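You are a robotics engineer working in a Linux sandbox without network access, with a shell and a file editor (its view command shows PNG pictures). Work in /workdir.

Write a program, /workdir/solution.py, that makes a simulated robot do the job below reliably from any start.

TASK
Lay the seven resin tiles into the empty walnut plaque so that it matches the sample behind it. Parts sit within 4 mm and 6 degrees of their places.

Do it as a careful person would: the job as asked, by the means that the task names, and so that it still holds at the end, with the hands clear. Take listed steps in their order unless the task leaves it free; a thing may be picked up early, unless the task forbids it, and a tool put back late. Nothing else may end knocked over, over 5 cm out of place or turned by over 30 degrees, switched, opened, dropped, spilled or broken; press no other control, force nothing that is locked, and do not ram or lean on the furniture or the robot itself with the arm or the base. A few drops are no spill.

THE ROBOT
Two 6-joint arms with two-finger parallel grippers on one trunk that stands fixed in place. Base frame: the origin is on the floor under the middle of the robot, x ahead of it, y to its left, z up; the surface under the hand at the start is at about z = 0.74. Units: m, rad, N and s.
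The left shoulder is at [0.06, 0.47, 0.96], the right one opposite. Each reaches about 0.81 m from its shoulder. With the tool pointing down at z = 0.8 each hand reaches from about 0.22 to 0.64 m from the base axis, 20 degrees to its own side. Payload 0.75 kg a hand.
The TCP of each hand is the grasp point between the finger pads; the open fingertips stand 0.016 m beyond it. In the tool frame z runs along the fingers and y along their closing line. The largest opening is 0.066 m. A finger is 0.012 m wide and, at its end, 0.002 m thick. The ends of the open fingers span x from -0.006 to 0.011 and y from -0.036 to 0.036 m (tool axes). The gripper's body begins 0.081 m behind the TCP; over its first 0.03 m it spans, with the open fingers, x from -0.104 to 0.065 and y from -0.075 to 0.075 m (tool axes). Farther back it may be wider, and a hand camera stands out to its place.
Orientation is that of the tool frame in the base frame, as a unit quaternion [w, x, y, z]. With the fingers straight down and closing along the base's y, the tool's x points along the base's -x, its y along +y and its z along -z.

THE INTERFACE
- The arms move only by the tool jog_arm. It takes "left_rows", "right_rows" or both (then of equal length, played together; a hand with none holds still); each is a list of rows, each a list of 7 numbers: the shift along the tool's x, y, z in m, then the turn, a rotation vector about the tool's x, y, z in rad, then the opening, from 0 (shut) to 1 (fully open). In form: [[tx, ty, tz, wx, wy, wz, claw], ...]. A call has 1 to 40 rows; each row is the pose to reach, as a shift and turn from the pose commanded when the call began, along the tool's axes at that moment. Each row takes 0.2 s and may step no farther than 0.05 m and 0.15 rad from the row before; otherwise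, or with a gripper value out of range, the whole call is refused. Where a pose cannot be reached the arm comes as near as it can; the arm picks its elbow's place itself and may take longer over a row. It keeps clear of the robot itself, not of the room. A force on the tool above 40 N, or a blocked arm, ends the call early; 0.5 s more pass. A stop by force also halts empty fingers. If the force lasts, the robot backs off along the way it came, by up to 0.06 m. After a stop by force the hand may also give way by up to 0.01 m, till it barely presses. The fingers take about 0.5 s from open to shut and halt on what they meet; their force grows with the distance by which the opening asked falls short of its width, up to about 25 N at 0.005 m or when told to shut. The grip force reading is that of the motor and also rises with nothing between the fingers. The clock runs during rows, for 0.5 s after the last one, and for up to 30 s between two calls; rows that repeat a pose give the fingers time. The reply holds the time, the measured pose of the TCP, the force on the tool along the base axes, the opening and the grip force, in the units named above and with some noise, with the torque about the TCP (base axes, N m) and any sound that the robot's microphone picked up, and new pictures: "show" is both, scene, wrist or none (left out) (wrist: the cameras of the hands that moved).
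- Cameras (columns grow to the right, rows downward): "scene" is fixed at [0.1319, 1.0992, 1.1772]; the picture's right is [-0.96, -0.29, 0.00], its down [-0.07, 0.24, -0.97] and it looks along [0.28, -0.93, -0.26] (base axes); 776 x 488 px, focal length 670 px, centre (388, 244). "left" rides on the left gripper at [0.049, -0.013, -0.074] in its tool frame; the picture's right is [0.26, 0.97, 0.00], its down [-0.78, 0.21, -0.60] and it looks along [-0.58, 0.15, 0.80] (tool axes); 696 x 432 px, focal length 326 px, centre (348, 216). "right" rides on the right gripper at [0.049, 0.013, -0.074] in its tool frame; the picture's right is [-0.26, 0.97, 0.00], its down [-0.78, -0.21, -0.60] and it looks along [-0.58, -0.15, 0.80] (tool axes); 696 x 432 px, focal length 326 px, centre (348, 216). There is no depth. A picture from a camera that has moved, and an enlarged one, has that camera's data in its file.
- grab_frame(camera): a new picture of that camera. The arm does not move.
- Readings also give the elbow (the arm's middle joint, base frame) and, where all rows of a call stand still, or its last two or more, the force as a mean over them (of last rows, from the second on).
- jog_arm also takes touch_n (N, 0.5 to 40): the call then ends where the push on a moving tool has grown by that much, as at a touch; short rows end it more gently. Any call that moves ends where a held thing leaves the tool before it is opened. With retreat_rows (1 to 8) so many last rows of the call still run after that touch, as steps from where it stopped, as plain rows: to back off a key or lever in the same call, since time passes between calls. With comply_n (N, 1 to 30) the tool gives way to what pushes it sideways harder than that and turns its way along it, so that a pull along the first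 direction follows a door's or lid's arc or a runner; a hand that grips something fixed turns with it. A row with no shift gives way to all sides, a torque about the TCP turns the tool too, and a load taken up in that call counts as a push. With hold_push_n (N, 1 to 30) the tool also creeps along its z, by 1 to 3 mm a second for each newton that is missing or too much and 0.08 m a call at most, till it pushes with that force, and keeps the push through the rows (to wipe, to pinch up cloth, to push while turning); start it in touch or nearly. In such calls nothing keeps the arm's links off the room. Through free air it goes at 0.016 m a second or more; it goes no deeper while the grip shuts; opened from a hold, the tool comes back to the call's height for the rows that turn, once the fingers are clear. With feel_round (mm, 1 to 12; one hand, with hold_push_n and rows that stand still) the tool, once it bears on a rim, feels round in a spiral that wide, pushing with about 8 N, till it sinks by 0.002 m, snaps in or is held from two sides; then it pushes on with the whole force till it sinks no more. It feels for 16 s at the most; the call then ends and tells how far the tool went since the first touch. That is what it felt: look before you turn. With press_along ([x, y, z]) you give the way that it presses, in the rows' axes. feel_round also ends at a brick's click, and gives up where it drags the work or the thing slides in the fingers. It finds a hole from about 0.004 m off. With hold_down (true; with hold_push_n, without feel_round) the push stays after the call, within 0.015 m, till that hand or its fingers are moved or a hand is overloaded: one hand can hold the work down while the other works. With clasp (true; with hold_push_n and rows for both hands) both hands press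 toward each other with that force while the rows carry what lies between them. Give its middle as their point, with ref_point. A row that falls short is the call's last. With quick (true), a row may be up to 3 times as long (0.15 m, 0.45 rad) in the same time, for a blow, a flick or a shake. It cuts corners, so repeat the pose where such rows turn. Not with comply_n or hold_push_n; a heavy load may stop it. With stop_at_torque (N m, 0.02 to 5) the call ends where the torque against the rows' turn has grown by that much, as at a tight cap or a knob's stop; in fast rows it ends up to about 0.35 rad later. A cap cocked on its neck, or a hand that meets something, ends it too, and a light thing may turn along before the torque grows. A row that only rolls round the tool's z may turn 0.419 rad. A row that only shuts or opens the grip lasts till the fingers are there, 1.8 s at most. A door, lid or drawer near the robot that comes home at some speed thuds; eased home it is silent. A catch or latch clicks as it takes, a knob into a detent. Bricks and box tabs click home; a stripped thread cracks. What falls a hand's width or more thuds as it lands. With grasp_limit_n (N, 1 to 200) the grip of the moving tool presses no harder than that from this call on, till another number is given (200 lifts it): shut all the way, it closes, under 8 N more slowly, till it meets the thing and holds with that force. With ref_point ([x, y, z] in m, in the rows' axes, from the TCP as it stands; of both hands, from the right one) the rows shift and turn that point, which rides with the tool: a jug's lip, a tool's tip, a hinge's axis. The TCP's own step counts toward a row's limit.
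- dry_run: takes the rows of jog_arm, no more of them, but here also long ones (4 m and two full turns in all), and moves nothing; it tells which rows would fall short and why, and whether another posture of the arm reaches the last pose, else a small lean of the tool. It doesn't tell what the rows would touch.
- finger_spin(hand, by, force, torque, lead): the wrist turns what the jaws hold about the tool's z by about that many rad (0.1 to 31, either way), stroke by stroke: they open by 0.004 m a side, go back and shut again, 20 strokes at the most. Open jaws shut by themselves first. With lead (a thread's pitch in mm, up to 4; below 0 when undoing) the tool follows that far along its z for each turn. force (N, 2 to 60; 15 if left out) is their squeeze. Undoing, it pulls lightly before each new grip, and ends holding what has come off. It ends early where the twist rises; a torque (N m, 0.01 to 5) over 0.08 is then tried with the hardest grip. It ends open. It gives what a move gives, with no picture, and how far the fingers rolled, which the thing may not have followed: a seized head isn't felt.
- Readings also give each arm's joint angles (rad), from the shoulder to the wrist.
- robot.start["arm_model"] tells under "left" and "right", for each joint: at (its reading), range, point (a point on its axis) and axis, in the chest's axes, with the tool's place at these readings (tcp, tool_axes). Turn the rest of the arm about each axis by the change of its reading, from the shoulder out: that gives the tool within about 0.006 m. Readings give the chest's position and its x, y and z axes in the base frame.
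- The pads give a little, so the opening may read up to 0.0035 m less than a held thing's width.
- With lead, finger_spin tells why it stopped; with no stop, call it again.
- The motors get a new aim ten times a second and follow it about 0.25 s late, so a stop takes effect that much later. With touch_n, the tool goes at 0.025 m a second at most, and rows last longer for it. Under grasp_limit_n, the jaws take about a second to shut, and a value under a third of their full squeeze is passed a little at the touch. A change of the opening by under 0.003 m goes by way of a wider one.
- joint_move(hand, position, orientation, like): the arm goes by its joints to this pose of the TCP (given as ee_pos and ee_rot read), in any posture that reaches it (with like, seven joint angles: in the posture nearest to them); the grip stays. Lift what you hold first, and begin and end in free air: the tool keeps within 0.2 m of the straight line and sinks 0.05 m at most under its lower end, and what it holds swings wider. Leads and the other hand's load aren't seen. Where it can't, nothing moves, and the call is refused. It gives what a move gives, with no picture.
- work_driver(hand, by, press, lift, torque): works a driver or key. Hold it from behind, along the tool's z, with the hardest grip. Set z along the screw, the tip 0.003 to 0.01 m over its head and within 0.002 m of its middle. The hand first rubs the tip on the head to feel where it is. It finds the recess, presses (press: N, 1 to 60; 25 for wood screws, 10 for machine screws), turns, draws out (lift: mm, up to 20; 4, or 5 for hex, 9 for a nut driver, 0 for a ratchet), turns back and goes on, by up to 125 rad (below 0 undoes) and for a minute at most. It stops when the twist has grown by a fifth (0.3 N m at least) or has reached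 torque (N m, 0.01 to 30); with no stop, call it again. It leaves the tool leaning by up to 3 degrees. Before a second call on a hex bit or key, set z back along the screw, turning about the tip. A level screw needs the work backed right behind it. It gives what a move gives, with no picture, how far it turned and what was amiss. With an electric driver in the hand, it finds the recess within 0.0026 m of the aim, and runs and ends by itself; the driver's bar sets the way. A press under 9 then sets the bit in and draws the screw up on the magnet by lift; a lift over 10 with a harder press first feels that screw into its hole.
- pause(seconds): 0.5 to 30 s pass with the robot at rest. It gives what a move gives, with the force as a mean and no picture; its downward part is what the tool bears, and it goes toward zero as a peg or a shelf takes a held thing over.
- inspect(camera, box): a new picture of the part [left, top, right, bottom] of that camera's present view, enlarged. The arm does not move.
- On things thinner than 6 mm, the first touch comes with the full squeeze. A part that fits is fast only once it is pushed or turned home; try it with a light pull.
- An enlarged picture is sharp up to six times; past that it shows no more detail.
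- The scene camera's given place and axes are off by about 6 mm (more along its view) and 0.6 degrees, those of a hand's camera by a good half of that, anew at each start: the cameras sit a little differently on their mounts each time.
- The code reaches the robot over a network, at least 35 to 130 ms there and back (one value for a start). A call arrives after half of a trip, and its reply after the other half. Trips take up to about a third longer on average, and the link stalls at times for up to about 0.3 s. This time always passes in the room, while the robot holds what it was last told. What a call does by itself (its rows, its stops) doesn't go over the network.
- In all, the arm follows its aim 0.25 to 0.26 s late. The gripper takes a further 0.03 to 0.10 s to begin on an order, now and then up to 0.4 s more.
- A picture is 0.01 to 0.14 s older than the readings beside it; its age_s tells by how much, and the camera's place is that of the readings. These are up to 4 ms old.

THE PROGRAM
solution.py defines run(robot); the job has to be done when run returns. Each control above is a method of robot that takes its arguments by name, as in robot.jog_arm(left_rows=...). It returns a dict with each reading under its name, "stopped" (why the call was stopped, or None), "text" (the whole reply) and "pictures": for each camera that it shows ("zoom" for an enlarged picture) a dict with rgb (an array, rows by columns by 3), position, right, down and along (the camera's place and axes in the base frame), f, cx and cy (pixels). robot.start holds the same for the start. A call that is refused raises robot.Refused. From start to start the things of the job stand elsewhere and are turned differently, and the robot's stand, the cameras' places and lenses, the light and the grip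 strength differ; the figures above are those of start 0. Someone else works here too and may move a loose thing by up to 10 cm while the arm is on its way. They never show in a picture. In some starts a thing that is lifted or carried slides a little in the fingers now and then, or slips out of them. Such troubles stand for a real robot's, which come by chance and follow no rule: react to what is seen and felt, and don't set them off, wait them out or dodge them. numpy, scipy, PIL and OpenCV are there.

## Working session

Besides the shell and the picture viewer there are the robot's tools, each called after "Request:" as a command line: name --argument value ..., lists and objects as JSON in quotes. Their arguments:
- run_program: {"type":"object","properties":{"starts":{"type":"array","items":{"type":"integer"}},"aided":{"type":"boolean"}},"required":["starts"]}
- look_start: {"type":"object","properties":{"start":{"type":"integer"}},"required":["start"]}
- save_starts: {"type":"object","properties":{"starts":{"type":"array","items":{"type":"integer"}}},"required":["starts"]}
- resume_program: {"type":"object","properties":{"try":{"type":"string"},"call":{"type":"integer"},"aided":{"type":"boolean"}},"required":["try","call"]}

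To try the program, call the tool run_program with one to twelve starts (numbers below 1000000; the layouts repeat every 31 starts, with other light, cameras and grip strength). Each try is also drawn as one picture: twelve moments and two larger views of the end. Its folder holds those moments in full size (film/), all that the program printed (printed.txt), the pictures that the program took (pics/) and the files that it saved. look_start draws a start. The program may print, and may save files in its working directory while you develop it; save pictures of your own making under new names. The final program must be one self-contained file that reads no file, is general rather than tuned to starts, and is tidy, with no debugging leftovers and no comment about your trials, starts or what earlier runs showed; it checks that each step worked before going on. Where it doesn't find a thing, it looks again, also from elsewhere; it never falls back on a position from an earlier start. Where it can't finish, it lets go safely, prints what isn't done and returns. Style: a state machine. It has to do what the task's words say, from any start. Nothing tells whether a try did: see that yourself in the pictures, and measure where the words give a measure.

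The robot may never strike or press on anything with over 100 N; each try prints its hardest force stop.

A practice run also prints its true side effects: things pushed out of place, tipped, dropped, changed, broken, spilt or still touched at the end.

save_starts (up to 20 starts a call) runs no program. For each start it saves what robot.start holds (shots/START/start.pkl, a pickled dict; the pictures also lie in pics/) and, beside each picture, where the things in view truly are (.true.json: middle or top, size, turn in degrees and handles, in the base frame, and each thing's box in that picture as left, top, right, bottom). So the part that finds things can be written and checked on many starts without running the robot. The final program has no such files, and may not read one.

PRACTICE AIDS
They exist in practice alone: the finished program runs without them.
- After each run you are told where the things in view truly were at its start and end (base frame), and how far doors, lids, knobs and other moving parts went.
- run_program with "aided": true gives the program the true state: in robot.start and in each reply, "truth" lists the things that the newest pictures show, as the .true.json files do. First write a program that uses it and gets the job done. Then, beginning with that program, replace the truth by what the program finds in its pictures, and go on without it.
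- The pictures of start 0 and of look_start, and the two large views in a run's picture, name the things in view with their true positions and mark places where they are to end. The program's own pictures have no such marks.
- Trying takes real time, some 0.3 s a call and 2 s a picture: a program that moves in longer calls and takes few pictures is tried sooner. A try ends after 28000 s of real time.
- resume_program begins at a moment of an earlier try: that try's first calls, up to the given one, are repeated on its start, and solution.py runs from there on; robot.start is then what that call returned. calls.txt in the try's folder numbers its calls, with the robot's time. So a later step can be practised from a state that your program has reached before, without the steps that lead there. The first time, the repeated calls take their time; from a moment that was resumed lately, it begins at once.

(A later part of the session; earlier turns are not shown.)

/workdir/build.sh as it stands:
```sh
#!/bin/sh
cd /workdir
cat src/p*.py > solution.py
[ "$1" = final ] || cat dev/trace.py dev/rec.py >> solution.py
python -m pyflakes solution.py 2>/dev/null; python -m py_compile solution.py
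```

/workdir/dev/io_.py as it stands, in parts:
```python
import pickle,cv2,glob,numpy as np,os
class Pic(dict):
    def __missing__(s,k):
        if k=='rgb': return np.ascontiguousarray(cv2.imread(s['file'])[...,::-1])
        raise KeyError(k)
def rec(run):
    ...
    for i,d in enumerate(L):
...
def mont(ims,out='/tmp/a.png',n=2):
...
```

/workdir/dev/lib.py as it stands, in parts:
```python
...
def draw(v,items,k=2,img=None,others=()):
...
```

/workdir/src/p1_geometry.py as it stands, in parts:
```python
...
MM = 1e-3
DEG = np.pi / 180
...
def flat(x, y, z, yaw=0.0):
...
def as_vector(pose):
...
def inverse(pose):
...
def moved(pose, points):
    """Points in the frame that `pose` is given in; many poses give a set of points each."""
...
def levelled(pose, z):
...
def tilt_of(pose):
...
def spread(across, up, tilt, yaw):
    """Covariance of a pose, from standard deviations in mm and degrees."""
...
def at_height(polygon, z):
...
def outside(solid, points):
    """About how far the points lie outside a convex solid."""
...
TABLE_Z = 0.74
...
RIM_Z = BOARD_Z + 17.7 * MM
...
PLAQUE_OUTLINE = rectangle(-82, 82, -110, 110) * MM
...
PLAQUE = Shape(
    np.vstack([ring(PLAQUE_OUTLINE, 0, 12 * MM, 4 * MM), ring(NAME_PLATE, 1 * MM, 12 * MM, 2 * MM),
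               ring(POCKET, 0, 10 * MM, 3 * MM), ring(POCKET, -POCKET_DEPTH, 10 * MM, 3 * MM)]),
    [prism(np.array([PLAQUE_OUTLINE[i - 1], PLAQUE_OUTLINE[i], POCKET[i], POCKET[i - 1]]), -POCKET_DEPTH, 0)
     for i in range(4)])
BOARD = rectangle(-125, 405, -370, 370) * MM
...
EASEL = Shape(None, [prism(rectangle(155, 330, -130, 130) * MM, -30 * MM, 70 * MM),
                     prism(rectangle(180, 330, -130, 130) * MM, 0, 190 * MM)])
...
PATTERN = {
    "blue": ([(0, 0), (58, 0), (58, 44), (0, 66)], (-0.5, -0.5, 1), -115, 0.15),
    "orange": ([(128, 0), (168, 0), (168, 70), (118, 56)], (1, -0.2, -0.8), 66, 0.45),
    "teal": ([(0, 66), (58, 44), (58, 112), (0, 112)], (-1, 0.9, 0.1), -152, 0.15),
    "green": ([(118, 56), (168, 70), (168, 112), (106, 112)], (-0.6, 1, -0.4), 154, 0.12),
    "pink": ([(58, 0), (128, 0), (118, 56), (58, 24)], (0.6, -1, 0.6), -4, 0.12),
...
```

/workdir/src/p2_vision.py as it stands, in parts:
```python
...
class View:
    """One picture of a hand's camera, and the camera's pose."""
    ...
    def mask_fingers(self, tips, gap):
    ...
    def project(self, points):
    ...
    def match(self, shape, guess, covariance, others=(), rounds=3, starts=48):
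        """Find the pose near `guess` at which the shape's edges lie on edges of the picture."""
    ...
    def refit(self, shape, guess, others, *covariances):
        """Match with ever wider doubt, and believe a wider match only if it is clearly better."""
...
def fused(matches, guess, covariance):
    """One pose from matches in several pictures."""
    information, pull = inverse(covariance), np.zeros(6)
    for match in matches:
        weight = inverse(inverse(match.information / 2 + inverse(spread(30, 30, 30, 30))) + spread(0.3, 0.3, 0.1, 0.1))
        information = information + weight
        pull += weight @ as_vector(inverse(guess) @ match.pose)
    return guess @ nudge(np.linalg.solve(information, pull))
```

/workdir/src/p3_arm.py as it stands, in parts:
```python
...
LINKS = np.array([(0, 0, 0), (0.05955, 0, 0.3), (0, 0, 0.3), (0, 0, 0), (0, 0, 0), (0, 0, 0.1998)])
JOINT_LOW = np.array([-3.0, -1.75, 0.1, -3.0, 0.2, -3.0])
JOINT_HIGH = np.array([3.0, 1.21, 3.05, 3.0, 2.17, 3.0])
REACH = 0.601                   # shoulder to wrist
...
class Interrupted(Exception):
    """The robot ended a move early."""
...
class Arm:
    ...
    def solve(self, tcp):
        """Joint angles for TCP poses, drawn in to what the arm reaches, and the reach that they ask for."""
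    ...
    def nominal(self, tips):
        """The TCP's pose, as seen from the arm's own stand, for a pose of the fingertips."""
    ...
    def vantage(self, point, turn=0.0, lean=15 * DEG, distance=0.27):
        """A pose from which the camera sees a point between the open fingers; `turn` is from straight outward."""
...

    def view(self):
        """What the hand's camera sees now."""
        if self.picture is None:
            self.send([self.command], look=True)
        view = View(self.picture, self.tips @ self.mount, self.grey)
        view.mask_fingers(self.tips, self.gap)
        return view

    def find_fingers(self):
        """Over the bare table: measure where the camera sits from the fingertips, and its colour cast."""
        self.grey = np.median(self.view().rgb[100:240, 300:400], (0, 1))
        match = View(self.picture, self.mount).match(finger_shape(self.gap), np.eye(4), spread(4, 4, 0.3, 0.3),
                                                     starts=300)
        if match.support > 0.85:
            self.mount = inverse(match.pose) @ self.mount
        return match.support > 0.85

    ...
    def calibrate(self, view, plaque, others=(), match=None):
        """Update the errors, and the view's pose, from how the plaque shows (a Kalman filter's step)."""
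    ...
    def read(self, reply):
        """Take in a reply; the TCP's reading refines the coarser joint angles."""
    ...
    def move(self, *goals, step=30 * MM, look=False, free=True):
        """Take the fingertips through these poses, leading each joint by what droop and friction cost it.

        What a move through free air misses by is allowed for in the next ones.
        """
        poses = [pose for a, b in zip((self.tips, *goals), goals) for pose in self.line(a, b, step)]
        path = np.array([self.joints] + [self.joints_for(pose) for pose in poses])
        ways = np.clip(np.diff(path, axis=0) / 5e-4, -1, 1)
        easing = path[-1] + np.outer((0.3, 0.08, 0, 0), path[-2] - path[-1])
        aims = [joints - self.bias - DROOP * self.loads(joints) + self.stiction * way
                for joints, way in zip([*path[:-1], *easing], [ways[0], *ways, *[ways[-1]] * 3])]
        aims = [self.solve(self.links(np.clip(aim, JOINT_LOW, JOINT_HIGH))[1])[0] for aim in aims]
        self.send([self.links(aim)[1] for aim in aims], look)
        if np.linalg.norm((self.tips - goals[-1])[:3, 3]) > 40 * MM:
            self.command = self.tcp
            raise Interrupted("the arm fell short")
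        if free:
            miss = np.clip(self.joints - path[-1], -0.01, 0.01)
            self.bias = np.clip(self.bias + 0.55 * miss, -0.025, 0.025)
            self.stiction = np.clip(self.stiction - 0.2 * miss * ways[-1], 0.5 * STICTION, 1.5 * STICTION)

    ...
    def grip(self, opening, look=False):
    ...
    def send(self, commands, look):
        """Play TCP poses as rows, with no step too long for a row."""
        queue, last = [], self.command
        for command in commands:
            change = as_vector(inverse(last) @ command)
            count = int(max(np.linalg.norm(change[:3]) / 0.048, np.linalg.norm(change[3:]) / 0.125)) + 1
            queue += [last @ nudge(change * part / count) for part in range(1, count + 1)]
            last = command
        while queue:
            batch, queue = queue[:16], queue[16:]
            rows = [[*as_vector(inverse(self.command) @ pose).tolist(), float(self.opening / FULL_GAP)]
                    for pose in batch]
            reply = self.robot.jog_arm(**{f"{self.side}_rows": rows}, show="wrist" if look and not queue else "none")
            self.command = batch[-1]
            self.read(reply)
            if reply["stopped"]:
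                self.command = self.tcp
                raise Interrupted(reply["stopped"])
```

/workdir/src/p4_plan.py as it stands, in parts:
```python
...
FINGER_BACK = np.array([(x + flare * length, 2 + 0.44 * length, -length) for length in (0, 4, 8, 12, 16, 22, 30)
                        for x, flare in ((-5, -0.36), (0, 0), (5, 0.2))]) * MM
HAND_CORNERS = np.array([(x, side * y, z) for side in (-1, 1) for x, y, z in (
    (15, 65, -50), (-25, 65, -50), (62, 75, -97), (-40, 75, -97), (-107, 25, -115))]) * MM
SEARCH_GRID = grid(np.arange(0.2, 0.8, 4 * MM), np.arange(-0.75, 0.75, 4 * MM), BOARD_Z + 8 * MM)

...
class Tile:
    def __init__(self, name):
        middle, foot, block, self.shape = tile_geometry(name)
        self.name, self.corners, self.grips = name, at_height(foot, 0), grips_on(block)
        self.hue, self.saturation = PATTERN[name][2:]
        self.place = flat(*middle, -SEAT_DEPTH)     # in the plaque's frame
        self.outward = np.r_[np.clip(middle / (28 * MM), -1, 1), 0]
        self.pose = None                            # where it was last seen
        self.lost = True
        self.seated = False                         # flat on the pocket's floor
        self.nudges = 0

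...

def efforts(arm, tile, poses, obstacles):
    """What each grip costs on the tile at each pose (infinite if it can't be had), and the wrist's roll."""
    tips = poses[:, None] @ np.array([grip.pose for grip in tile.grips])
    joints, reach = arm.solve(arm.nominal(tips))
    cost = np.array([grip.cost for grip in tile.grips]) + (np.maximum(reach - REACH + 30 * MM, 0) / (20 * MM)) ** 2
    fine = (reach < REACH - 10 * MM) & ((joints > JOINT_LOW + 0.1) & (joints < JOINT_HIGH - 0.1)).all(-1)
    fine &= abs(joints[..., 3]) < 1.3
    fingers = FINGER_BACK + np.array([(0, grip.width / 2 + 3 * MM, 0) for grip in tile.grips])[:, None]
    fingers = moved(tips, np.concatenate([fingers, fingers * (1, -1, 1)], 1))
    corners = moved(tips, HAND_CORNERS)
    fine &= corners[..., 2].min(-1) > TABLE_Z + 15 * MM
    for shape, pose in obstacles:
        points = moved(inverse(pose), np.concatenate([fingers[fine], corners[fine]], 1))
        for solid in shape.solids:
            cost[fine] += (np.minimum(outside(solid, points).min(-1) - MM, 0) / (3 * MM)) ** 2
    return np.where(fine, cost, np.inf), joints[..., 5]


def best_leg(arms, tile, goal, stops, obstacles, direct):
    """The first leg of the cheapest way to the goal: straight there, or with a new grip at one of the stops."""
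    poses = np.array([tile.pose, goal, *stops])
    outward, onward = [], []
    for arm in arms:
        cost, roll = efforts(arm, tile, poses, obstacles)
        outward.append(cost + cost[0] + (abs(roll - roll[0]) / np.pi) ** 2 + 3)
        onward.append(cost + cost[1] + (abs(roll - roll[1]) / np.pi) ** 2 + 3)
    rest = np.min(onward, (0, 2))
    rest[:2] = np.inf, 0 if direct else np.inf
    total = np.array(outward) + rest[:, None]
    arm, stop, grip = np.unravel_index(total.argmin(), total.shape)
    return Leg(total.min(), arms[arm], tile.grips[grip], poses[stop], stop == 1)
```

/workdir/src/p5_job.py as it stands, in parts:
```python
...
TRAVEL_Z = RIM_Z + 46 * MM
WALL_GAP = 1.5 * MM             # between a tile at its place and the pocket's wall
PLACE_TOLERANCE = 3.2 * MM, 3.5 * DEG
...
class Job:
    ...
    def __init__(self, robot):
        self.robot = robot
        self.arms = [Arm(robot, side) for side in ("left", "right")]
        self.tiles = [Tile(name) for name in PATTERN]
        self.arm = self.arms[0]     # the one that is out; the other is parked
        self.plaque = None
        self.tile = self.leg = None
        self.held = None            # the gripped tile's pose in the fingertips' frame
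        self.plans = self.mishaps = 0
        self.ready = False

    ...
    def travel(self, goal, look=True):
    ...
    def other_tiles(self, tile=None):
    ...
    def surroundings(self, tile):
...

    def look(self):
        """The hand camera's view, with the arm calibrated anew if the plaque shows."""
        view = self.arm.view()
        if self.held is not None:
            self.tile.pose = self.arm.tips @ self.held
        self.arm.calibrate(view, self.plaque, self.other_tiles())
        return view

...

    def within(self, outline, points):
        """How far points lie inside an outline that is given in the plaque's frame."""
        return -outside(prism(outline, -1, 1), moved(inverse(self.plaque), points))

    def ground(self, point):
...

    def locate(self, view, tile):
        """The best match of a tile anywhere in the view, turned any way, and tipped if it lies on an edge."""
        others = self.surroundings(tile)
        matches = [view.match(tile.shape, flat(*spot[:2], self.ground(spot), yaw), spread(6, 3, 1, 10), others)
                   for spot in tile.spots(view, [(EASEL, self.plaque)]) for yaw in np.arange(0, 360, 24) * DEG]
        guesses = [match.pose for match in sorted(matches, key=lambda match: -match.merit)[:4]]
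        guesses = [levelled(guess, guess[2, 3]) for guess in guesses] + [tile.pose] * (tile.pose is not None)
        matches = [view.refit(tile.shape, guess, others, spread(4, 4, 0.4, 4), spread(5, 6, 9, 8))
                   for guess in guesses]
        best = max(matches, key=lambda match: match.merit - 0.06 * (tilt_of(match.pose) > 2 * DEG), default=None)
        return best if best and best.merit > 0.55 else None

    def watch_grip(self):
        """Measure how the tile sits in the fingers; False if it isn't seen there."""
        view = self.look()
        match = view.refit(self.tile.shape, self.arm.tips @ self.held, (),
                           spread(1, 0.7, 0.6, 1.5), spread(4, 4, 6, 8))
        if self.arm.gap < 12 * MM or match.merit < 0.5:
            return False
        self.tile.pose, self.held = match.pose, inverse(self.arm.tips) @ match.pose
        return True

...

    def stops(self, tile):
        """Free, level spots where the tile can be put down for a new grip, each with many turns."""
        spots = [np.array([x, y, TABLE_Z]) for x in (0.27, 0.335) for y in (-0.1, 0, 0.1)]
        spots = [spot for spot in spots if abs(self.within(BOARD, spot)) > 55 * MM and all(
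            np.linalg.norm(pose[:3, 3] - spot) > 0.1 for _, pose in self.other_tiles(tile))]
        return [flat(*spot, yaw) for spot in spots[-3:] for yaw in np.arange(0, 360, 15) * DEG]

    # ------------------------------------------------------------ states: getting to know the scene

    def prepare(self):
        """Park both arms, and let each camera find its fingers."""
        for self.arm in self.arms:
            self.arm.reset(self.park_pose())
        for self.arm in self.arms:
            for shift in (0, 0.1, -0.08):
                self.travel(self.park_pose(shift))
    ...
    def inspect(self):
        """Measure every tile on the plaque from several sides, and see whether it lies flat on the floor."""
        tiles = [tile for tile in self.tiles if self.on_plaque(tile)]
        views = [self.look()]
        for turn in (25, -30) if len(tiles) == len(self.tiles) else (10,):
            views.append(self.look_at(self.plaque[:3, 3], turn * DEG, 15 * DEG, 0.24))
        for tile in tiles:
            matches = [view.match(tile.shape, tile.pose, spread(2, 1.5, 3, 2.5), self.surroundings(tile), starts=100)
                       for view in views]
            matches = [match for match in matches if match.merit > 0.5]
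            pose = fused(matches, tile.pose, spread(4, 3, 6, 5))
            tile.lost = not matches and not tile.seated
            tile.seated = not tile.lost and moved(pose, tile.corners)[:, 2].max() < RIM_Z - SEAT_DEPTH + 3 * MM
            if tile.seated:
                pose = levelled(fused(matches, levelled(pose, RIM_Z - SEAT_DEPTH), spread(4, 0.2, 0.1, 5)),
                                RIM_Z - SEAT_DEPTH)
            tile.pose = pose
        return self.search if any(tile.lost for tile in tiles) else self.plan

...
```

Request:
run_program --starts '[0,1,4,8]' --aided true

```text
start 0: the program ran to its end; ended at 733 s after 289 calls; force stops 0; side effects: none; picture: runs/013_start0/film.png
truly, at the start (base frame, m): green inlay tile middle [0.458, 0.189, 0.758], turned -60.0 degrees; pink inlay tile middle [0.486, 0.289, 0.758], turned -165.0 degrees; orange inlay tile middle [0.57, 0.193, 0.758], turned -25.0 degrees; white inlay tile middle [0.598, 0.283, 0.758], turned -50.0 degrees; teal inlay tile middle [0.468, -0.205, 0.758], turned -170.0 degrees; purple inlay tile middle [0.516, -0.368, 0.758], turned -16.0 degrees; blue inlay tile middle [0.587, -0.219, 0.758], turned -55.0 degrees; empty walnut plaque middle [0.532, -0.01, 0.758], turned -90.0 degrees; inlay work board middle [0.672, -0.01, 0.748], turned -90.0 degrees
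truly, at the end (base frame, m): green inlay tile middle [0.561, -0.063, 0.771], turned -90.0 degrees; pink inlay tile middle [0.505, -0.02, 0.771], turned -90.0 degrees; orange inlay tile middle [0.512, -0.069, 0.771], turned -90.0 degrees; white inlay tile middle [0.534, -0.012, 0.771], turned -90.0 degrees; teal inlay tile middle [0.555, 0.046, 0.771], turned -90.0 degrees; purple inlay tile middle [0.562, -0.012, 0.771], turned -90.0 degrees; blue inlay tile middle [0.509, 0.046, 0.771], turned -90.0 degrees
All seven tiles are in place.

start 1: the program ran to its end; ended at 558 s after 231 calls; force stops 0; side effects: none; picture: runs/013_start1/film.png
truly, at the start (base frame, m): green inlay tile middle [0.458, 0.239, 0.758], turned -60.0 degrees; pink inlay tile middle [0.501, 0.337, 0.758], turned -165.0 degrees; orange inlay tile middle [0.57, 0.243, 0.758], turned -25.0 degrees; white inlay tile middle [0.598, 0.333, 0.758], turned -50.0 degrees; teal inlay tile middle [0.468, -0.155, 0.758], turned -170.0 degrees; purple inlay tile middle [0.507, -0.285, 0.758], turned -139.0 degrees; blue inlay tile middle [0.587, -0.168, 0.758], turned -55.0 degrees; empty walnut plaque middle [0.532, 0.04, 0.758], turned -90.0 degrees
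truly, at the end (base frame, m): green inlay tile middle [0.327, 0.114, 0.749], turned -77.0 degrees; pink inlay tile middle [0.501, 0.337, 0.758], turned -165.0 degrees; orange inlay tile middle [0.511, -0.02, 0.771], turned -90.0 degrees; white inlay tile middle [0.598, 0.333, 0.758], turned -50.0 degrees; teal inlay tile middle [0.555, 0.096, 0.771], turned -90.0 degrees; purple inlay tile middle [0.507, -0.285, 0.758], turned -139.0 degrees; blue inlay tile middle [0.508, 0.096, 0.771], turned -90.0 degrees
e ended early: the arm fell short
A move ended early: the arm fell short
A move ended early: the arm fell short
A move ended early: the arm fell short
A move ended early: the arm fell short
A move ended early: the arm fell short
A move ended early: the arm fell short
A move ended early: the arm fell short
A move ended early: the arm fell short
A move ended early: the arm fell short
A move ended early: the arm fell short
A move ended early: the arm fell short
A move ended early: the arm fell short
A move ended early: the arm fell short
A move ended early: the arm fell short
A move ended early: the arm fell short
A move ended early: the arm fell short
Not in place: green, pink, purple, white.

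start 4: the program ran to its end; ended at 673 s after 265 calls; force stops 0; side effects: none; picture: runs/013_start4/film.png
truly, at the start (base frame, m): green inlay tile middle [0.455, 0.184, 0.758], turned 179.0 degrees; pink inlay tile middle [0.486, 0.289, 0.758], turned -165.0 degrees; orange inlay tile middle [0.57, 0.193, 0.758], turned -25.0 degrees; white inlay tile middle [0.598, 0.283, 0.758], turned -50.0 degrees; teal inlay tile middle [0.461, -0.204, 0.758], turned 65.0 degrees; purple inlay tile middle [0.511, -0.383, 0.757], turned 92.0 degrees; blue inlay tile middle [0.587, -0.219, 0.758], turned -55.0 degrees; empty walnut plaque middle [0.532, -0.01, 0.758], turned -90.0 degrees; inlay work board middle [0.672, -0.01, 0.748], turned -90.0 degrees
truly, at the end (base frame, m): green inlay tile middle [0.561, -0.064, 0.771], turned -90.0 degrees; pink inlay tile middle [0.504, -0.019, 0.771], turned -90.0 degrees; white inlay tile middle [0.534, -0.013, 0.771], turned -90.0 degrees; teal inlay tile middle [0.555, 0.046, 0.771], turned -90.0 degrees; purple inlay tile middle [0.562, -0.013, 0.771], turned -90.0 degrees; blue inlay tile middle [0.51, 0.046, 0.771], turned -90.0 degrees
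All seven tiles are in place.

start 8: the program ran to its end; ended at 1261 s after 420 calls; force stops 0; side effects: none; picture: runs/013_start8/film.png
truly, at the start (base frame, m): green inlay tile middle [0.458, 0.089, 0.758], turned -60.0 degrees; pink inlay tile middle [0.486, 0.189, 0.758], turned -165.0 degrees; orange inlay tile middle [0.559, 0.084, 0.758], turned 137.0 degrees; white inlay tile middle [0.598, 0.183, 0.758], turned -50.0 degrees; teal inlay tile middle [0.468, -0.305, 0.758], turned -170.0 degrees; purple inlay tile middle [0.605, -0.513, 0.749], turned 22.0 degrees; blue inlay tile middle [0.587, -0.319, 0.758], turned -55.0 degrees; empty walnut plaque middle [0.532, -0.11, 0.758], turned -90.0 degrees; inlay work board middle [0.672, -0.11, 0.748], turned -90.0 degrees; finished sample middle [0.772, -0.11, 0.846], turned -90.0 degrees
truly, at the end (base frame, m): green inlay tile middle [0.458, 0.089, 0.758], turned -60.0 degrees; pink inlay tile middle [0.486, 0.189, 0.758], turned -165.0 degrees; orange inlay tile middle [0.559, 0.084, 0.758], turned 137.0 degrees; white inlay tile middle [0.598, 0.183, 0.758], turned -50.0 degrees; teal inlay tile middle [0.468, -0.305, 0.758], turned -170.0 degrees; purple inlay tile middle [0.605, -0.513, 0.749], turned 22.0 degrees; blue inlay tile middle [0.587, -0.319, 0.758], turned -55.0 degrees; empty walnut plaque middle [0.532, -0.11, 0.758], turned -90.0 degrees
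rm fell short
A move ended early: the arm fell short
A move ended early: the arm fell short
A move ended early: the arm fell short
A move ended early: the arm fell short
A move ended early: the arm fell short
A move ended early: the arm fell short
A move ended early: the arm fell short
A move ended early: the arm fell short
A move ended early: the arm fell short
A move ended early: the arm fell short
A move ended early: the arm fell short
A move ended early: the arm fell short
A move ended early: the arm fell short
A move ended early: the arm fell short
A move ended early: the arm fell short
A move ended early: the arm fell short
Not in place: blue, orange, teal, green, pink, purple, white.
```

```bash
cd /workdir/runs; cut -c1-150 013_start0/out.txt | grep -v -e 'release>' -e 'withdraw>' -e 'grasp>lift' -e 'approach>grasp'; echo; grep -B6 -m1 short 013_start1/out.txt; grep -B3 -m1 short 013_start8/out.txt
```

```text
#1-4 7s prepare>find_plaque
#5-23 73s find_plaque>read_sample
#24-27 84s read_sample>search
#28-32 104s search>plan lost []
#33-32 104s plan>approach == blue right FINAL c4.7 h69 l36 w43.9 room 4.0 seated False
#35-38 120s grasp>release gap 0.1 held -0.2 -0.5 -0.6 0.0 0.4 -0.1
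#43-42 129s plan>approach == blue right FINAL c6.3 h69 l39 w43.9 room 4.0 seated False
#51-51 154s lift>carry gap 43.8 held -0.7 -1.3 -0.9 0.3 0.3 -0.1
#52-55 167s carry>insert gap 43.8 held -0.6 -1.2 -0.8 0.1 0.4 -0.0
#56-58 173s insert>slide rel -1.3 -0.0 0.4 0.2 0.1 0.1
#59-60 177s slide>release off -0.7 1.4 0.8 0.1 0.0 -0.2
#65-66 192s inspect>plan bl(UP -1.6,0.4,2.5,-2.5,-0.1,-0.6)
#67-66 192s plan>approach == blue left FINAL c3.5 h0 l24 w43.4 room 4.0 seated False
#75-75 215s lift>carry gap 43.0 held -0.7 -0.0 0.5 -0.1 -0.3 0.2
#76-76 217s carry>insert gap 43.0 held -0.8 0.1 0.8 -0.3 -0.2 -0.2
#77-79 223s insert>slide rel -0.5 0.2 1.4 0.2 0.0 0.0
#80-81 228s slide>release off -1.4 1.1 3.5 -0.7 -0.7 -0.2
#86-87 243s inspect>plan bl(-0.7,1.1,0.2)
#88-87 243s plan>approach == orange left stop c7.3 h-74 l6 w50.3 room 4.0 seated False
#93-93 261s lift>carry gap 50.0 held -0.1 0.2 -0.5 0.4 0.0 -0.0
#94-95 266s carry>put_down gap 50.0 held -0.3 0.5 -1.0 0.1 0.2 0.5
#96-98 271s put_down>release rel 0.1 -1.6 0.6 -0.3 -0.1 -0.0
#103-102 280s plan>approach == orange right FINAL c3.4 h-0 l12 w31.9 room 4.0 seated False
#112-112 309s lift>carry gap 31.4 held -0.5 0.0 -0.4 -0.0 -0.1 -0.2
#113-113 312s carry>insert gap 31.4 held -0.6 -0.1 -0.5 -0.0 0.1 -0.3
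#114-117 321s insert>slide rel 0.7 0.1 0.7 0.1 -0.2 -0.2
#118-119 325s slide>release off -1.5 -1.8 0.7 0.4 -0.4 0.4
#124-125 340s inspect>plan bl(-0.9,2.0,-0.3) or(-1.1,-1.2,0.2)
#126-125 340s plan>approach == teal right stop c7.2 h0 l-0 w43.4 room 3.1 seated False
#130-130 353s lift>carry gap 42.8 held 0.3 0.1 1.8 -0.3 -0.1 -0.1
#131-131 357s carry>put_down gap 42.8 held -0.6 0.1 1.5 -0.1 -0.1 0.1
#132-135 364s put_down>release rel 0.0 1.3 -1.4 0.2 0.0 -0.1
#140-139 371s plan>approach == teal left FINAL c4.2 h0 l36 w43.4 room 3.1 seated False
#140-144 390s approach>plan at 337.3 -100.6 740.0 0.2 0.2 -45.2 tilt 0
#145-144 390s plan>approach == teal left FINAL c4.2 h0 l36 w43.4 room 3.1 seated False
#149-149 402s lift>carry gap 42.8 held -1.0 -0.2 -1.0 -0.0 -0.4 0.0
#150-150 405s carry>insert gap 42.8 held -1.1 -0.0 -0.6 -0.1 -0.7 0.3
#151-155 417s insert>slide rel 0.5 -1.1 1.3 -0.2 -0.0 0.1
#156-158 424s slide>release off 1.2 0.6 0.8 -0.2 -0.1 -0.4
#163-164 441s inspect>plan bl(-0.4,0.9,0.3) or(-0.8,-0.7,-0.3) te(1.7,0.1,0.2)
#165-164 441s plan>approach == green left stop c7.3 h-168 l-0 w43.2 room 2.6 seated False
#170-170 455s lift>carry gap 43.3 held -1.1 0.2 1.8 0.1 0.1 -0.4
#171-171 458s carry>put_down gap 43.3 held -1.1 0.2 2.0 0.1 -0.0 -0.3
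#172-174 464s put_down>release rel 0.0 -0.7 0.3 -0.2 -0.0 0.1
#179-178 473s plan>approach == green right FINAL c3.9 h12 l24 w43.2 room 2.6 seated False
#187-187 497s lift>carry gap 42.5 held -0.6 0.2 1.0 -0.2 0.3 0.4
#188-189 502s carry>insert gap 42.5 held -0.5 -0.0 1.2 0.1 -0.0 0.7
#190-192 508s insert>slide rel -0.7 -0.5 0.8 -0.3 0.2 -0.1
#193-195 515s slide>release off 0.8 -1.0 0.7 0.3 0.2 0.3
#200-201 530s inspect>plan bl(-0.5,2.7,-1.4) or(-0.8,-1.0,0.1) te(1.0,-0.1,-0.0) gr(0.8,-0.9,0.3)
#202-201 530s plan>approach == pink left FINAL c5.4 h-62 l30 w34.7 room 2.6 seated False
#210-210 551s lift>carry gap 34.6 held -0.4 -0.1 -0.1 -0.4 -0.3 0.5
#211-212 556s carry>insert gap 34.6 held -0.4 0.2 -0.6 -2.0 -2.0 0.8
#213-217 565s insert>slide rel 0.6 -0.4 2.7 -0.3 0.0 0.3
#218-219 569s slide>release off -1.0 -0.7 1.5 -0.2 -0.1 0.0
#224-225 584s inspect>plan bl(-0.9,0.9,-0.2) or(-0.8,-1.6,-0.7) te(0.9,-0.0,0.1) gr(0.6,-0.9,0.4) pi(0.4,-1.7,0.1)
#226-225 584s plan>approach == purple right FINAL c4.3 h62 l30 w26.4 room 1.4 seated False
#232-232 602s lift>carry gap 25.9 held -0.4 0.1 0.8 1.3 -0.7 -0.3
#233-234 607s carry>insert gap 25.9 held -0.2 0.1 0.6 1.4 -0.8 -0.2
#235-239 616s insert>slide rel 1.0 0.3 1.7 0.1 -0.3 -0.1
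#240-241 620s slide>release off 1.4 1.3 1.4 -0.0 0.0 0.3
#246-247 635s inspect>plan bl(-0.3,0.8,-0.2) or(0.3,-0.8,0.1) te(-0.7,0.7,0.7) gr(0.9,-0.7,0.1) pi(0.5,-0.9,0.1) pu(1.6,2.1,0.6)
#248-247 635s plan>approach == white left stop c6.6 h-118 l-0 w32.2 room 1.0 seated False
#257-257 658s lift>carry gap 32.3 held 0.3 0.1 -0.0 -0.2 0.2 -0.2
#258-259 663s carry>put_down gap 32.3 held 0.2 0.0 -1.4 -2.2 1.8 -0.1
#260-262 669s put_down>release rel 0.6 -2.0 -0.1 -0.5 -0.1 0.3
#267-266 676s plan>approach == white right FINAL c3.6 h62 l24 w32.2 room 1.0 seated False
#274-274 697s lift>carry gap 32.1 held -0.0 -0.0 -1.1 -0.2 0.1 -0.0
#275-275 700s carry>insert gap 32.1 held -0.0 -0.0 -1.1 -0.2 0.2 0.1
#276-278 706s insert>slide rel -0.0 -0.6 0.9 -0.2 0.0 -0.2
#279-280 710s slide>release off 1.0 1.2 1.7 0.4 -0.2 -0.1
#285-287 728s inspect>plan bl(-1.0,1.2,0.2) or(-0.1,-1.0,-0.0) te(-0.1,0.7,-0.5) gr(0.7,-1.3,-0.1) pi(0.2,-1.5,-0.3) pu(1.3,1.3,0.3) wh(1.6,1.5,-0.2)
#288-287 728s plan>finish
All seven tiles are in place.
#288-289 732s finish>None

#139-139 379s carry>put_down gap 42.4 held 1.0 0.1 1.5 -0.0 -0.2 0.2
#140-142 385s put_down>release rel -0.4 -0.6 0.2 -0.0 -0.2 -0.2
#143-144 387s release>withdraw
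#145-146 393s withdraw>plan
#147-146 393s plan>approach == green right FINAL c4.6 h12 l36 w43.2 room 2.5 seated False
#147-151 410s approach>grasp at 334.5 99.3 740.2 -0.1 -0.1 15.0 tilt 0
A move ended early: the arm fell short
#1-4 6s prepare>find_plaque
A move ended early: the arm fell short
```

```bash
cd /workdir/dev; cat > u12.py <<'E'
from lib import *
L=rec('013_start1')
for d in L[147:156]: print(d['i'],d['call'],d.get('stopped'),d['right_ee_pos'],d['right_joint angles'],d['right_elbow'],[l for l in d['text'].split('\n') if not l.startswith(('left_','right_','time','chest'))])
L=rec('013_start0')
for d in L[30:43]: print(d['i'],[(t['centre'],t['yaw']) for t in d.get('truth',[]) if 'blue' in t['name']],d['right_ee_pos'],d['right_finger_gap'])
E
python u12.py | cut -c1-600; ls -la --time-style=full-iso ../runs/013_start*/out.txt
```

```text
147 jog_arm None [0.2966, -0.4108, 0.9787] [0.216, -0.052, 0.0, 1.97, 0.037, 1.649, 0.197] [0.1034, -0.4622, 1.2618] ["left joints allow a turn about the tool's z of: [2.618, -3.491]"]
148 jog_arm None [0.2966, -0.4108, 0.9787] [0.216, -0.052, 0.0, 1.97, 0.037, 1.649, 0.197] [0.1034, -0.4622, 1.2618] ["left joints allow a turn about the tool's z of: [3.142, -2.793]"]
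149 jog_arm None [0.3, -0.1632, 0.9081] [1.075, 0.497, 0.0, 1.484, -0.333, 1.634, -0.524] [0.1539, -0.2983, 1.1961] ["right joints allow a turn about the tool's z of: [3.491, -2.443]"]
150 jog_arm None [0.2939, 0.0727, 0.837] [1.358, 0.808, 0.0, 1.218, -0.773, 0.955, -1.662] [0.1125, -0.2165, 1.1256] ["right joints allow a turn about the tool's z of: [4.712, -1.396]"]
151 jog_arm None [0.2945, 0.1014, 0.8223] [1.344, 0.853, 0.0, 1.183, -0.759, 0.81, -1.854] [0.1163, -0.2115, 1.1113] ["right hand out of reach, approached as far as the arm can: row 3 (row 3: the arm would meet the robot's body; short by 0.014 m and 0.0 rad)", "right joints allow a turn about the tool's z of: [4.887, -1.222]"]
152 jog_arm None [0.3078, 0.11, 0.8218] [1.321, 0.885, 0.0, 1.127, -0.75, 0.792, -1.88] [0.1268, -0.207, 1.1034] ["right hand out of reach, approached as far as the arm can: row 5 (row 5: the arm would meet the robot's body; short by 0.011 m and 0.0 rad)", "right joints allow a turn about the tool's z of: [0.175, -1.047]"]
153 jog_arm None [0.312, 0.1146, 0.8492] [1.318, 0.853, 0.0, 1.098, -0.728, 0.826, -1.932] [0.1277, -0.2131, 1.1116] ["right joints allow a turn about the tool's z of: [4.887, -1.047]"]
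154 joint_move None [0.3112, 0.1132, 0.8424] [1.318, 0.862, 0.0, 1.1, -0.728, 0.826, -1.932] [0.1287, -0.2131, 1.1071] []
155 jog_arm None [0.296, 0.1043, 0.8232] [1.34, 0.859, 0.0, 1.169, -0.757, 0.808, -1.855] [0.1225, -0.2098, 1.111] ["right hand out of reach, approached as far as the arm can: row 3 (row 3: the arm would meet the robot's body; short by 0.011 m and 0.017 rad)", "right joints allow a turn about the tool's z of: [4.887, -1.222]"]
30 [([0.587, -0.219, 0.758], -55.0)] [0.3113, -0.4213, 0.9739] 0.0659
31 [([0.587, -0.219, 0.758], -55.0)] [0.4095, -0.2601, 0.9352] 0.0659
32 [([0.587, -0.219, 0.758], -55.0)] [0.4246, -0.3865, 0.9338] 0.0659
33 [([0.587, -0.219, 0.758], -55.0)] [0.5874, -0.2522, 0.8241] 0.0659
34 [([0.587, -0.219, 0.758], -55.0)] [0.5869, -0.2519, 0.8061] 0.0659
35 [([0.587, -0.219, 0.758], -55.0)] [0.5811, -0.2345, 0.7813] 0.0571
36 [([0.587, -0.219, 0.758], -55.0)] [0.5807, -0.2255, 0.771] 0.0571
37 [([0.587, -0.219, 0.758], -55.0)] [0.5806, -0.2246, 0.77] 0.0571
38 [([0.528, -0.166, 0.758], -154.0)] [0.58, -0.2255, 0.7677] 0.0001
39 [([0.528, -0.166, 0.758], -154.0)] [0.5811, -0.2254, 0.7686] 0.0001
40 [([0.528, -0.166, 0.758], -154.0)] [0.5802, -0.2262, 0.767] 0.0081
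41 [([0.528, -0.166, 0.758], -154.0)] [0.5822, -0.2365, 0.7814] 0.0081
42 [([0.528, -0.166, 0.758], -154.0)] [0.5881, -0.2601, 0.8147] 0.0664
-rw-r--r-- 1 agent agent 7586 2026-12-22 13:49:24.218936656 +0000 ../runs/013_start0/out.txt
-rw-r--r-- 1 agent agent 7849 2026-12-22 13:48:04.680742418 +0000 ../runs/013_start1/out.txt
-rw-r--r-- 1 agent agent 6512 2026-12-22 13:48:57.426935827 +0000 ../runs/013_start4/out.txt
-rw-r--r-- 1 agent agent 2103 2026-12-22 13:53:30.626944274 +0000 ../runs/013_start8/out.txt
```

```bash
cd /workdir/dev; cat >> lib.py <<'E'
TILES={k:Tile(k) for k in PATTERN}
def getview(d):
    w=d['view'];p=d['pictures'].get('zoom') or d['pictures'][w['side']]
    v=View(p,w['cam'],w['grey']);v.mask_fingers(w['tips'],w['gap']);return v
def truth_at(L,i,k):
    for d in L[i::-1]:
        for t in d.get('truth',[]):
            if t['name'].startswith(k): return t
def true_rel(L,i,k):
    "pose of a tile in the plaque frame (flat), tilt"
    t=truth_at(L,i,k);c=truth_at(L,len(L)-1,'empty')['centre'];f=TILES[k].corners
    return flat(t['centre'][0]-c[0],t['centre'][1]-c[1],t['centre'][2]-.009-RIM_Z,(t['yaw']+90)*DEG)@flat(*-(f.max(0)+f.min(0))/2),t['tilt']
def V6(p): return as_vector(p)*[1e3,1e3,1e3,1/DEG,1/DEG,1/DEG]
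E
cat > show.py <<'E'
from lib import *
import sys
L=rec(sys.argv[1]);ims=[]
for i in map(int,sys.argv[2:]):
    d=L[i]
    if 'view' not in d: im=list(d['pictures'].values())[0]['rgb'].copy()
    else:
        v=getview(d);nx=[j for e in L[i:] for j in e.get('job',[])][0]
        im=draw(v,[(TILES[k].shape,p[0]) for k,p in nx['tiles'].items() if not p[1]]+[(PLAQUE,nx['plaque'])],1,v.rgb.copy())
    im=cv2.resize(im,(696,432));cv2.putText(im,str(i),(5,425),0,.7,(255,255,0),2);ims.append(im)
mont(ims)
E
python show.py 013_start0 64 66 245 247 286 287
```

```text
(no output)
```

View /tmp/a.png

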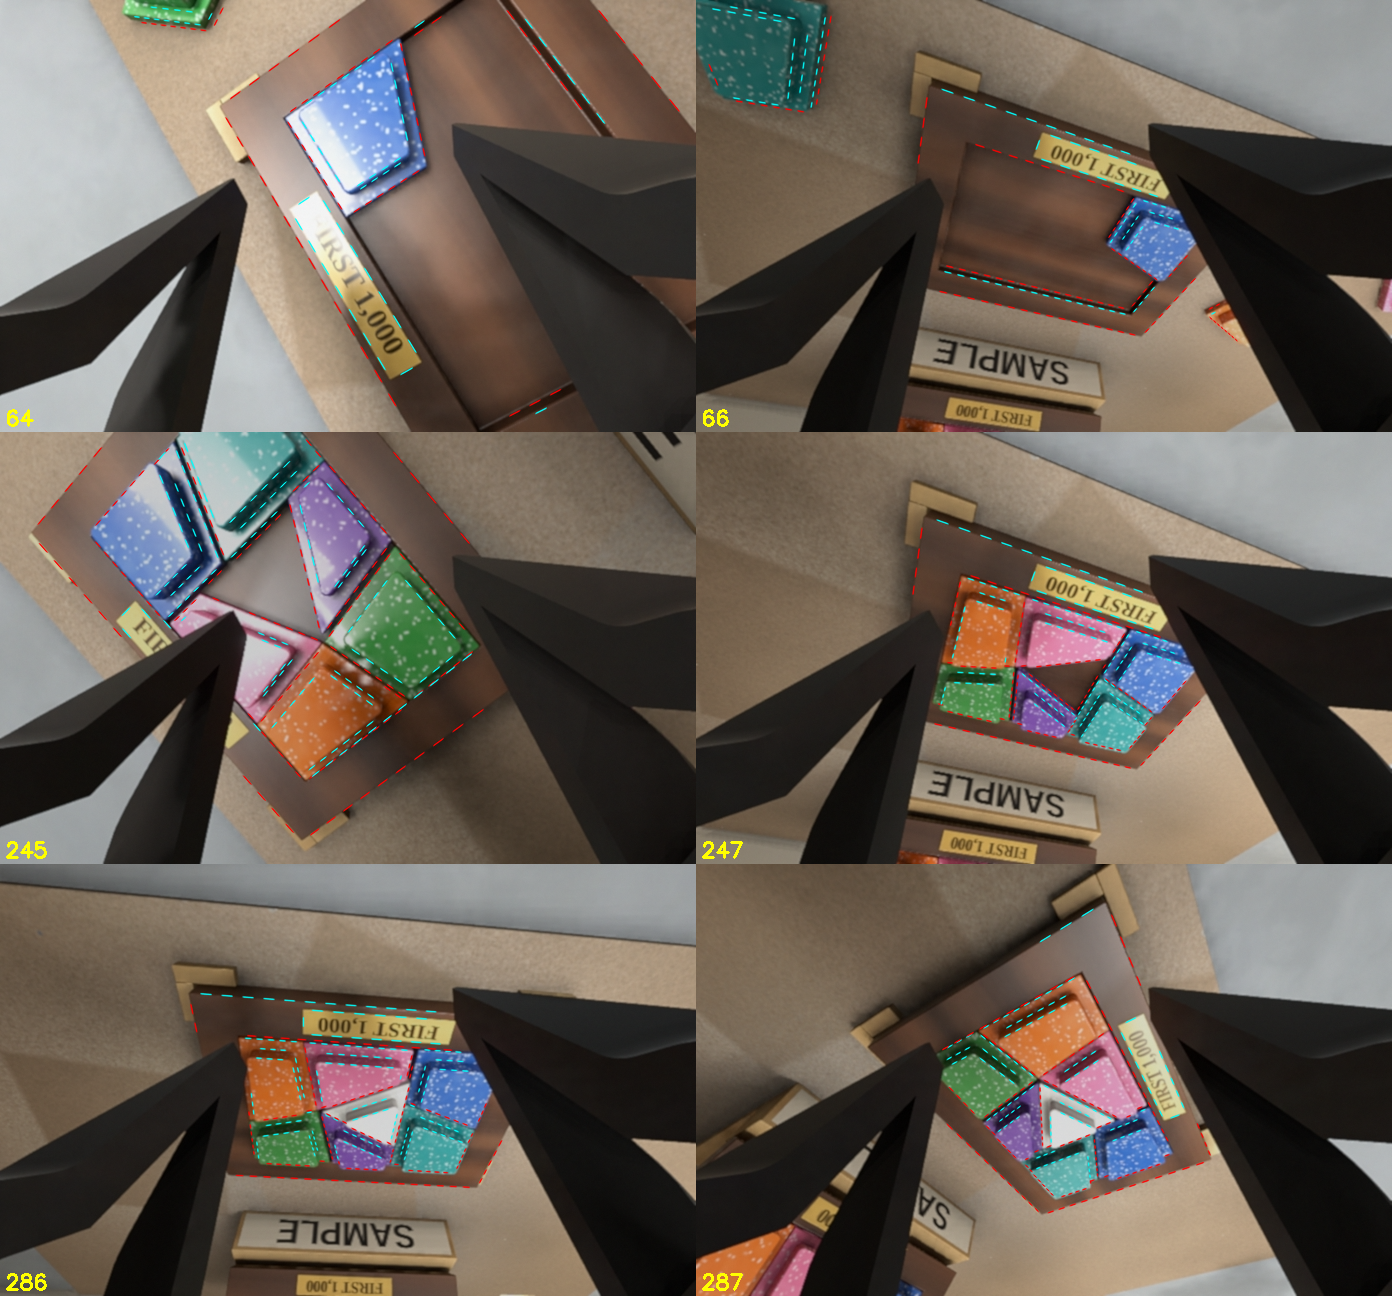

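```bash
cd /workdir && cat > dev/ed.py <<'E'
class F:
    def __init__(s,n):
        import glob
        s.n=glob.glob(f'/workdir/src/p{n}*.py')[0];s.p=open(s.n).read()
    def __enter__(s): return s
    def __exit__(s,t,*a):
        if t is None: open(s.n,'w').write(s.p)
    def r(s,a,b):
        assert s.p.count(a)==1,(s.p.count(a),a)
        s.p=s.p.replace(a,b)
    def cut(s,a,b,new):
        i=s.p.index(a);j=s.p.index(b,i+1) if b else len(s.p)
        s.p=s.p[:i]+new+s.p[j:]
E
cd dev && python - <<'E'
from ed import F
with F(3) as f:
    f.cut("        if np.linalg.norm((self.tips - goals","        if free:","")
    f.cut('            if reply["stopped"]:',None,'''            if reply["stopped"] or "out of reach" in reply["text"]:
                self.command = self.tcp
                raise Interrupted(reply["stopped"] or "out of reach")
''')
    f.cut("    def view(","    def find_fingers",'''    def view(self, points=None):
        """What the hand's camera sees now; with points, the part around them, enlarged."""
        if self.picture is None:
            self.send([self.command], look=True)
        view = View(self.picture, self.tips @ self.mount, self.grey)
        if points is not None:
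            pixels = np.clip(view.project(points), 0, view.free.shape[::-1]).astype(int)
            if np.ptp(pixels, axis=0).min() > 40:
                reply = self.robot.inspect(camera=self.side, box=np.r_[pixels.min(0), pixels.max(0)].tolist())
                view = View(reply["pictures"]["zoom"], view.pose, self.grey)
        view.mask_fingers(self.tips, self.gap)
        return view

''')
with F(4) as f:
    f.cut("def efforts","def best_leg",'''def efforts(arm, tile, poses, obstacles):
    """What each grip costs on the tile at each pose (infinite if it can't be had), and the wrist's roll."""
    tips = poses[:, None] @ np.array([grip.pose for grip in tile.grips])
    joints, reach = arm.solve(arm.nominal(tips))
    cost = np.array([grip.cost for grip in tile.grips]) + (np.maximum(reach - REACH + 30 * MM, 0) / (20 * MM)) ** 2
    fine = (reach < REACH - 8 * MM) & ((joints > JOINT_LOW + 0.1) & (joints < JOINT_HIGH - 0.1)).all(-1)
    x, _, z = moved(tips, HAND_CORNERS).T
    fine &= (z > np.where(x < BODY_FRONT, BODY_TOP, TABLE_Z + 15 * MM)).all(0).T
    fingers = FINGER_BACK + np.array([(0, grip.width / 2 + 3 * MM, 0) for grip in tile.grips])[:, None]
    hand = np.concatenate([fingers, fingers * (1, -1, 1), [HAND_CORNERS] * len(fingers)], 1)
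    for shape, pose in obstacles:
        points = moved(inverse(pose) @ tips[:2], hand)
        for solid in shape.solids:
            cost[:2] += (np.minimum(outside(solid, points).min(-1) - MM, 0) / (3 * MM)) ** 2
    return np.where(fine & (cost < 25), cost, np.inf), joints[..., 5]


''')
    f.r("SEARCH_GRID = ","BODY_FRONT, BODY_TOP = 0.225, 0.86      # the hands keep out of this room over the robot's stand\nSEARCH_GRID = ")
with F(3) as f:
    f.r("-1.75, 0.1, -3.0, 0.2","-1.75, 0.1, -1.5, 0.2");f.r("1.21, 3.05, 3.0, 2.17","1.21, 3.05, 1.5, 2.17")
with F(5) as f:
    f.cut("    def look(self)","    def within",'''    def look(self, points=None):
        """The hand camera's view, with the arm calibrated anew if the plaque shows."""
        view = self.arm.view(points)
        if self.held is not None:
            self.tile.pose = self.arm.tips @ self.held
        self.arm.calibrate(view, self.plaque, self.other_tiles())
        return view

    def look_at(self, point, *vantage):
        self.travel(self.arm.vantage(point, *vantage))
        return self.look()

''')
    f.cut("    def locate","    def watch_grip",'''    def locate(self, view, tile):
        """Match a tile where it was last seen, or else anywhere in the view; it may be turned or tipped."""
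        others = self.surroundings(tile)

        def best_of(guesses):
            matches = [view.refit(tile.shape, guess, others, spread(4, 4, 0.4, 4), spread(5, 6, 9, 8))
                       for guess in guesses]
            return max(matches, key=lambda match: match.merit - 0.06 * (tilt_of(match.pose) > 2 * DEG), default=None)

        guesses = [] if tile.pose is None else [tile.pose @ turn for turn in tile.look_alikes]
        best = best_of(guesses)
        if not best or best.merit < 0.7:
            matches = [view.match(tile.shape, flat(*spot[:2], self.ground(spot), yaw), spread(6, 3, 1, 10), others)
                       for spot in tile.spots(view, [(EASEL, self.plaque)]) for yaw in np.arange(0, 360, 24) * DEG]
            matches.sort(key=lambda match: -match.merit)
            best = best_of(guesses + [levelled(match.pose, match.pose[2, 3]) for match in matches[:4]])
        return best if best and best.merit > 0.55 else None

''')
    f.cut("    def stops","    # ------------------------------------------------------------ states: getting",'''    def stops(self, tile):
        """Free, level spots where the tile can be put down for a new grip, each with many turns."""
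        spots = [np.array([0.335, y, 0]) for y in (-0.1, 0, 0.1)]
        spots += [moved(self.plaque, (-0.06, y, 0)) for y in (-0.3, -0.19, 0.19, 0.3)]
        spots = [spot for spot in spots if abs(self.within(BOARD, spot)) > 50 * MM and all(
            np.linalg.norm(pose[:2, 3] - spot[:2]) > 0.095 for _, pose in self.other_tiles(tile))]
        return [flat(*spot[:2], self.ground(spot), yaw) for spot in spots for yaw in np.arange(0, 360, 15) * DEG]

''')
    f.r("spots = [np.array([0.335, y, 0]) for y in (-0.1, 0, 0.1)]\n        spots += [moved(self.plaque, (-0.06, y, 0)) for y in (-0.3, -0.19, 0.19, 0.3)]",
        "spots = moved(self.plaque, [(-0.187, y, 0) for y in (-0.14, -0.07, 0, 0.07, 0.14)]\n                      + [(-0.06, y, 0) for y in (-0.3, -0.19, 0.19, 0.3)])")
    f.r('''        for turn in (25, -30) if len(tiles) == len(self.tiles) else (10,):
            views.append(self.look_at(self.plaque[:3, 3], turn * DEG, 15 * DEG, 0.24))
''','''        for turn, lean in ((135, 35), (20, 15), (-25, 15), (-150, 35))[::1 if self.arm.sign * self.arm.joints[5] < 0 else -1][:3]:
            self.look_at(self.plaque[:3, 3], turn * DEG, lean * DEG, 0.29)
            views.append(self.look(moved(self.plaque, at_height(1.05 * PLAQUE_OUTLINE, 0))))
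''')
    f.r('''        arm = self.arm
        if self.held is not None and arm.gap''','''        arm = self.arm
        if self.leg:
            self.leg.grip.cost += 1
        if self.held is not None and arm.gap''')
    f.r("WALL_GAP = 1.5","WALL_GAP = 1.0")
with F(4) as f:
    f.r("        self.pose = None  ","        self.look_alikes = [flat(0, 0, 0, yaw * DEG) for yaw in ((0, 120, 240) if len(foot) == 3 else (0,))]\n        self.pose = None  ")
E
cd .. && ./build.sh
```

```text
(no output)
```

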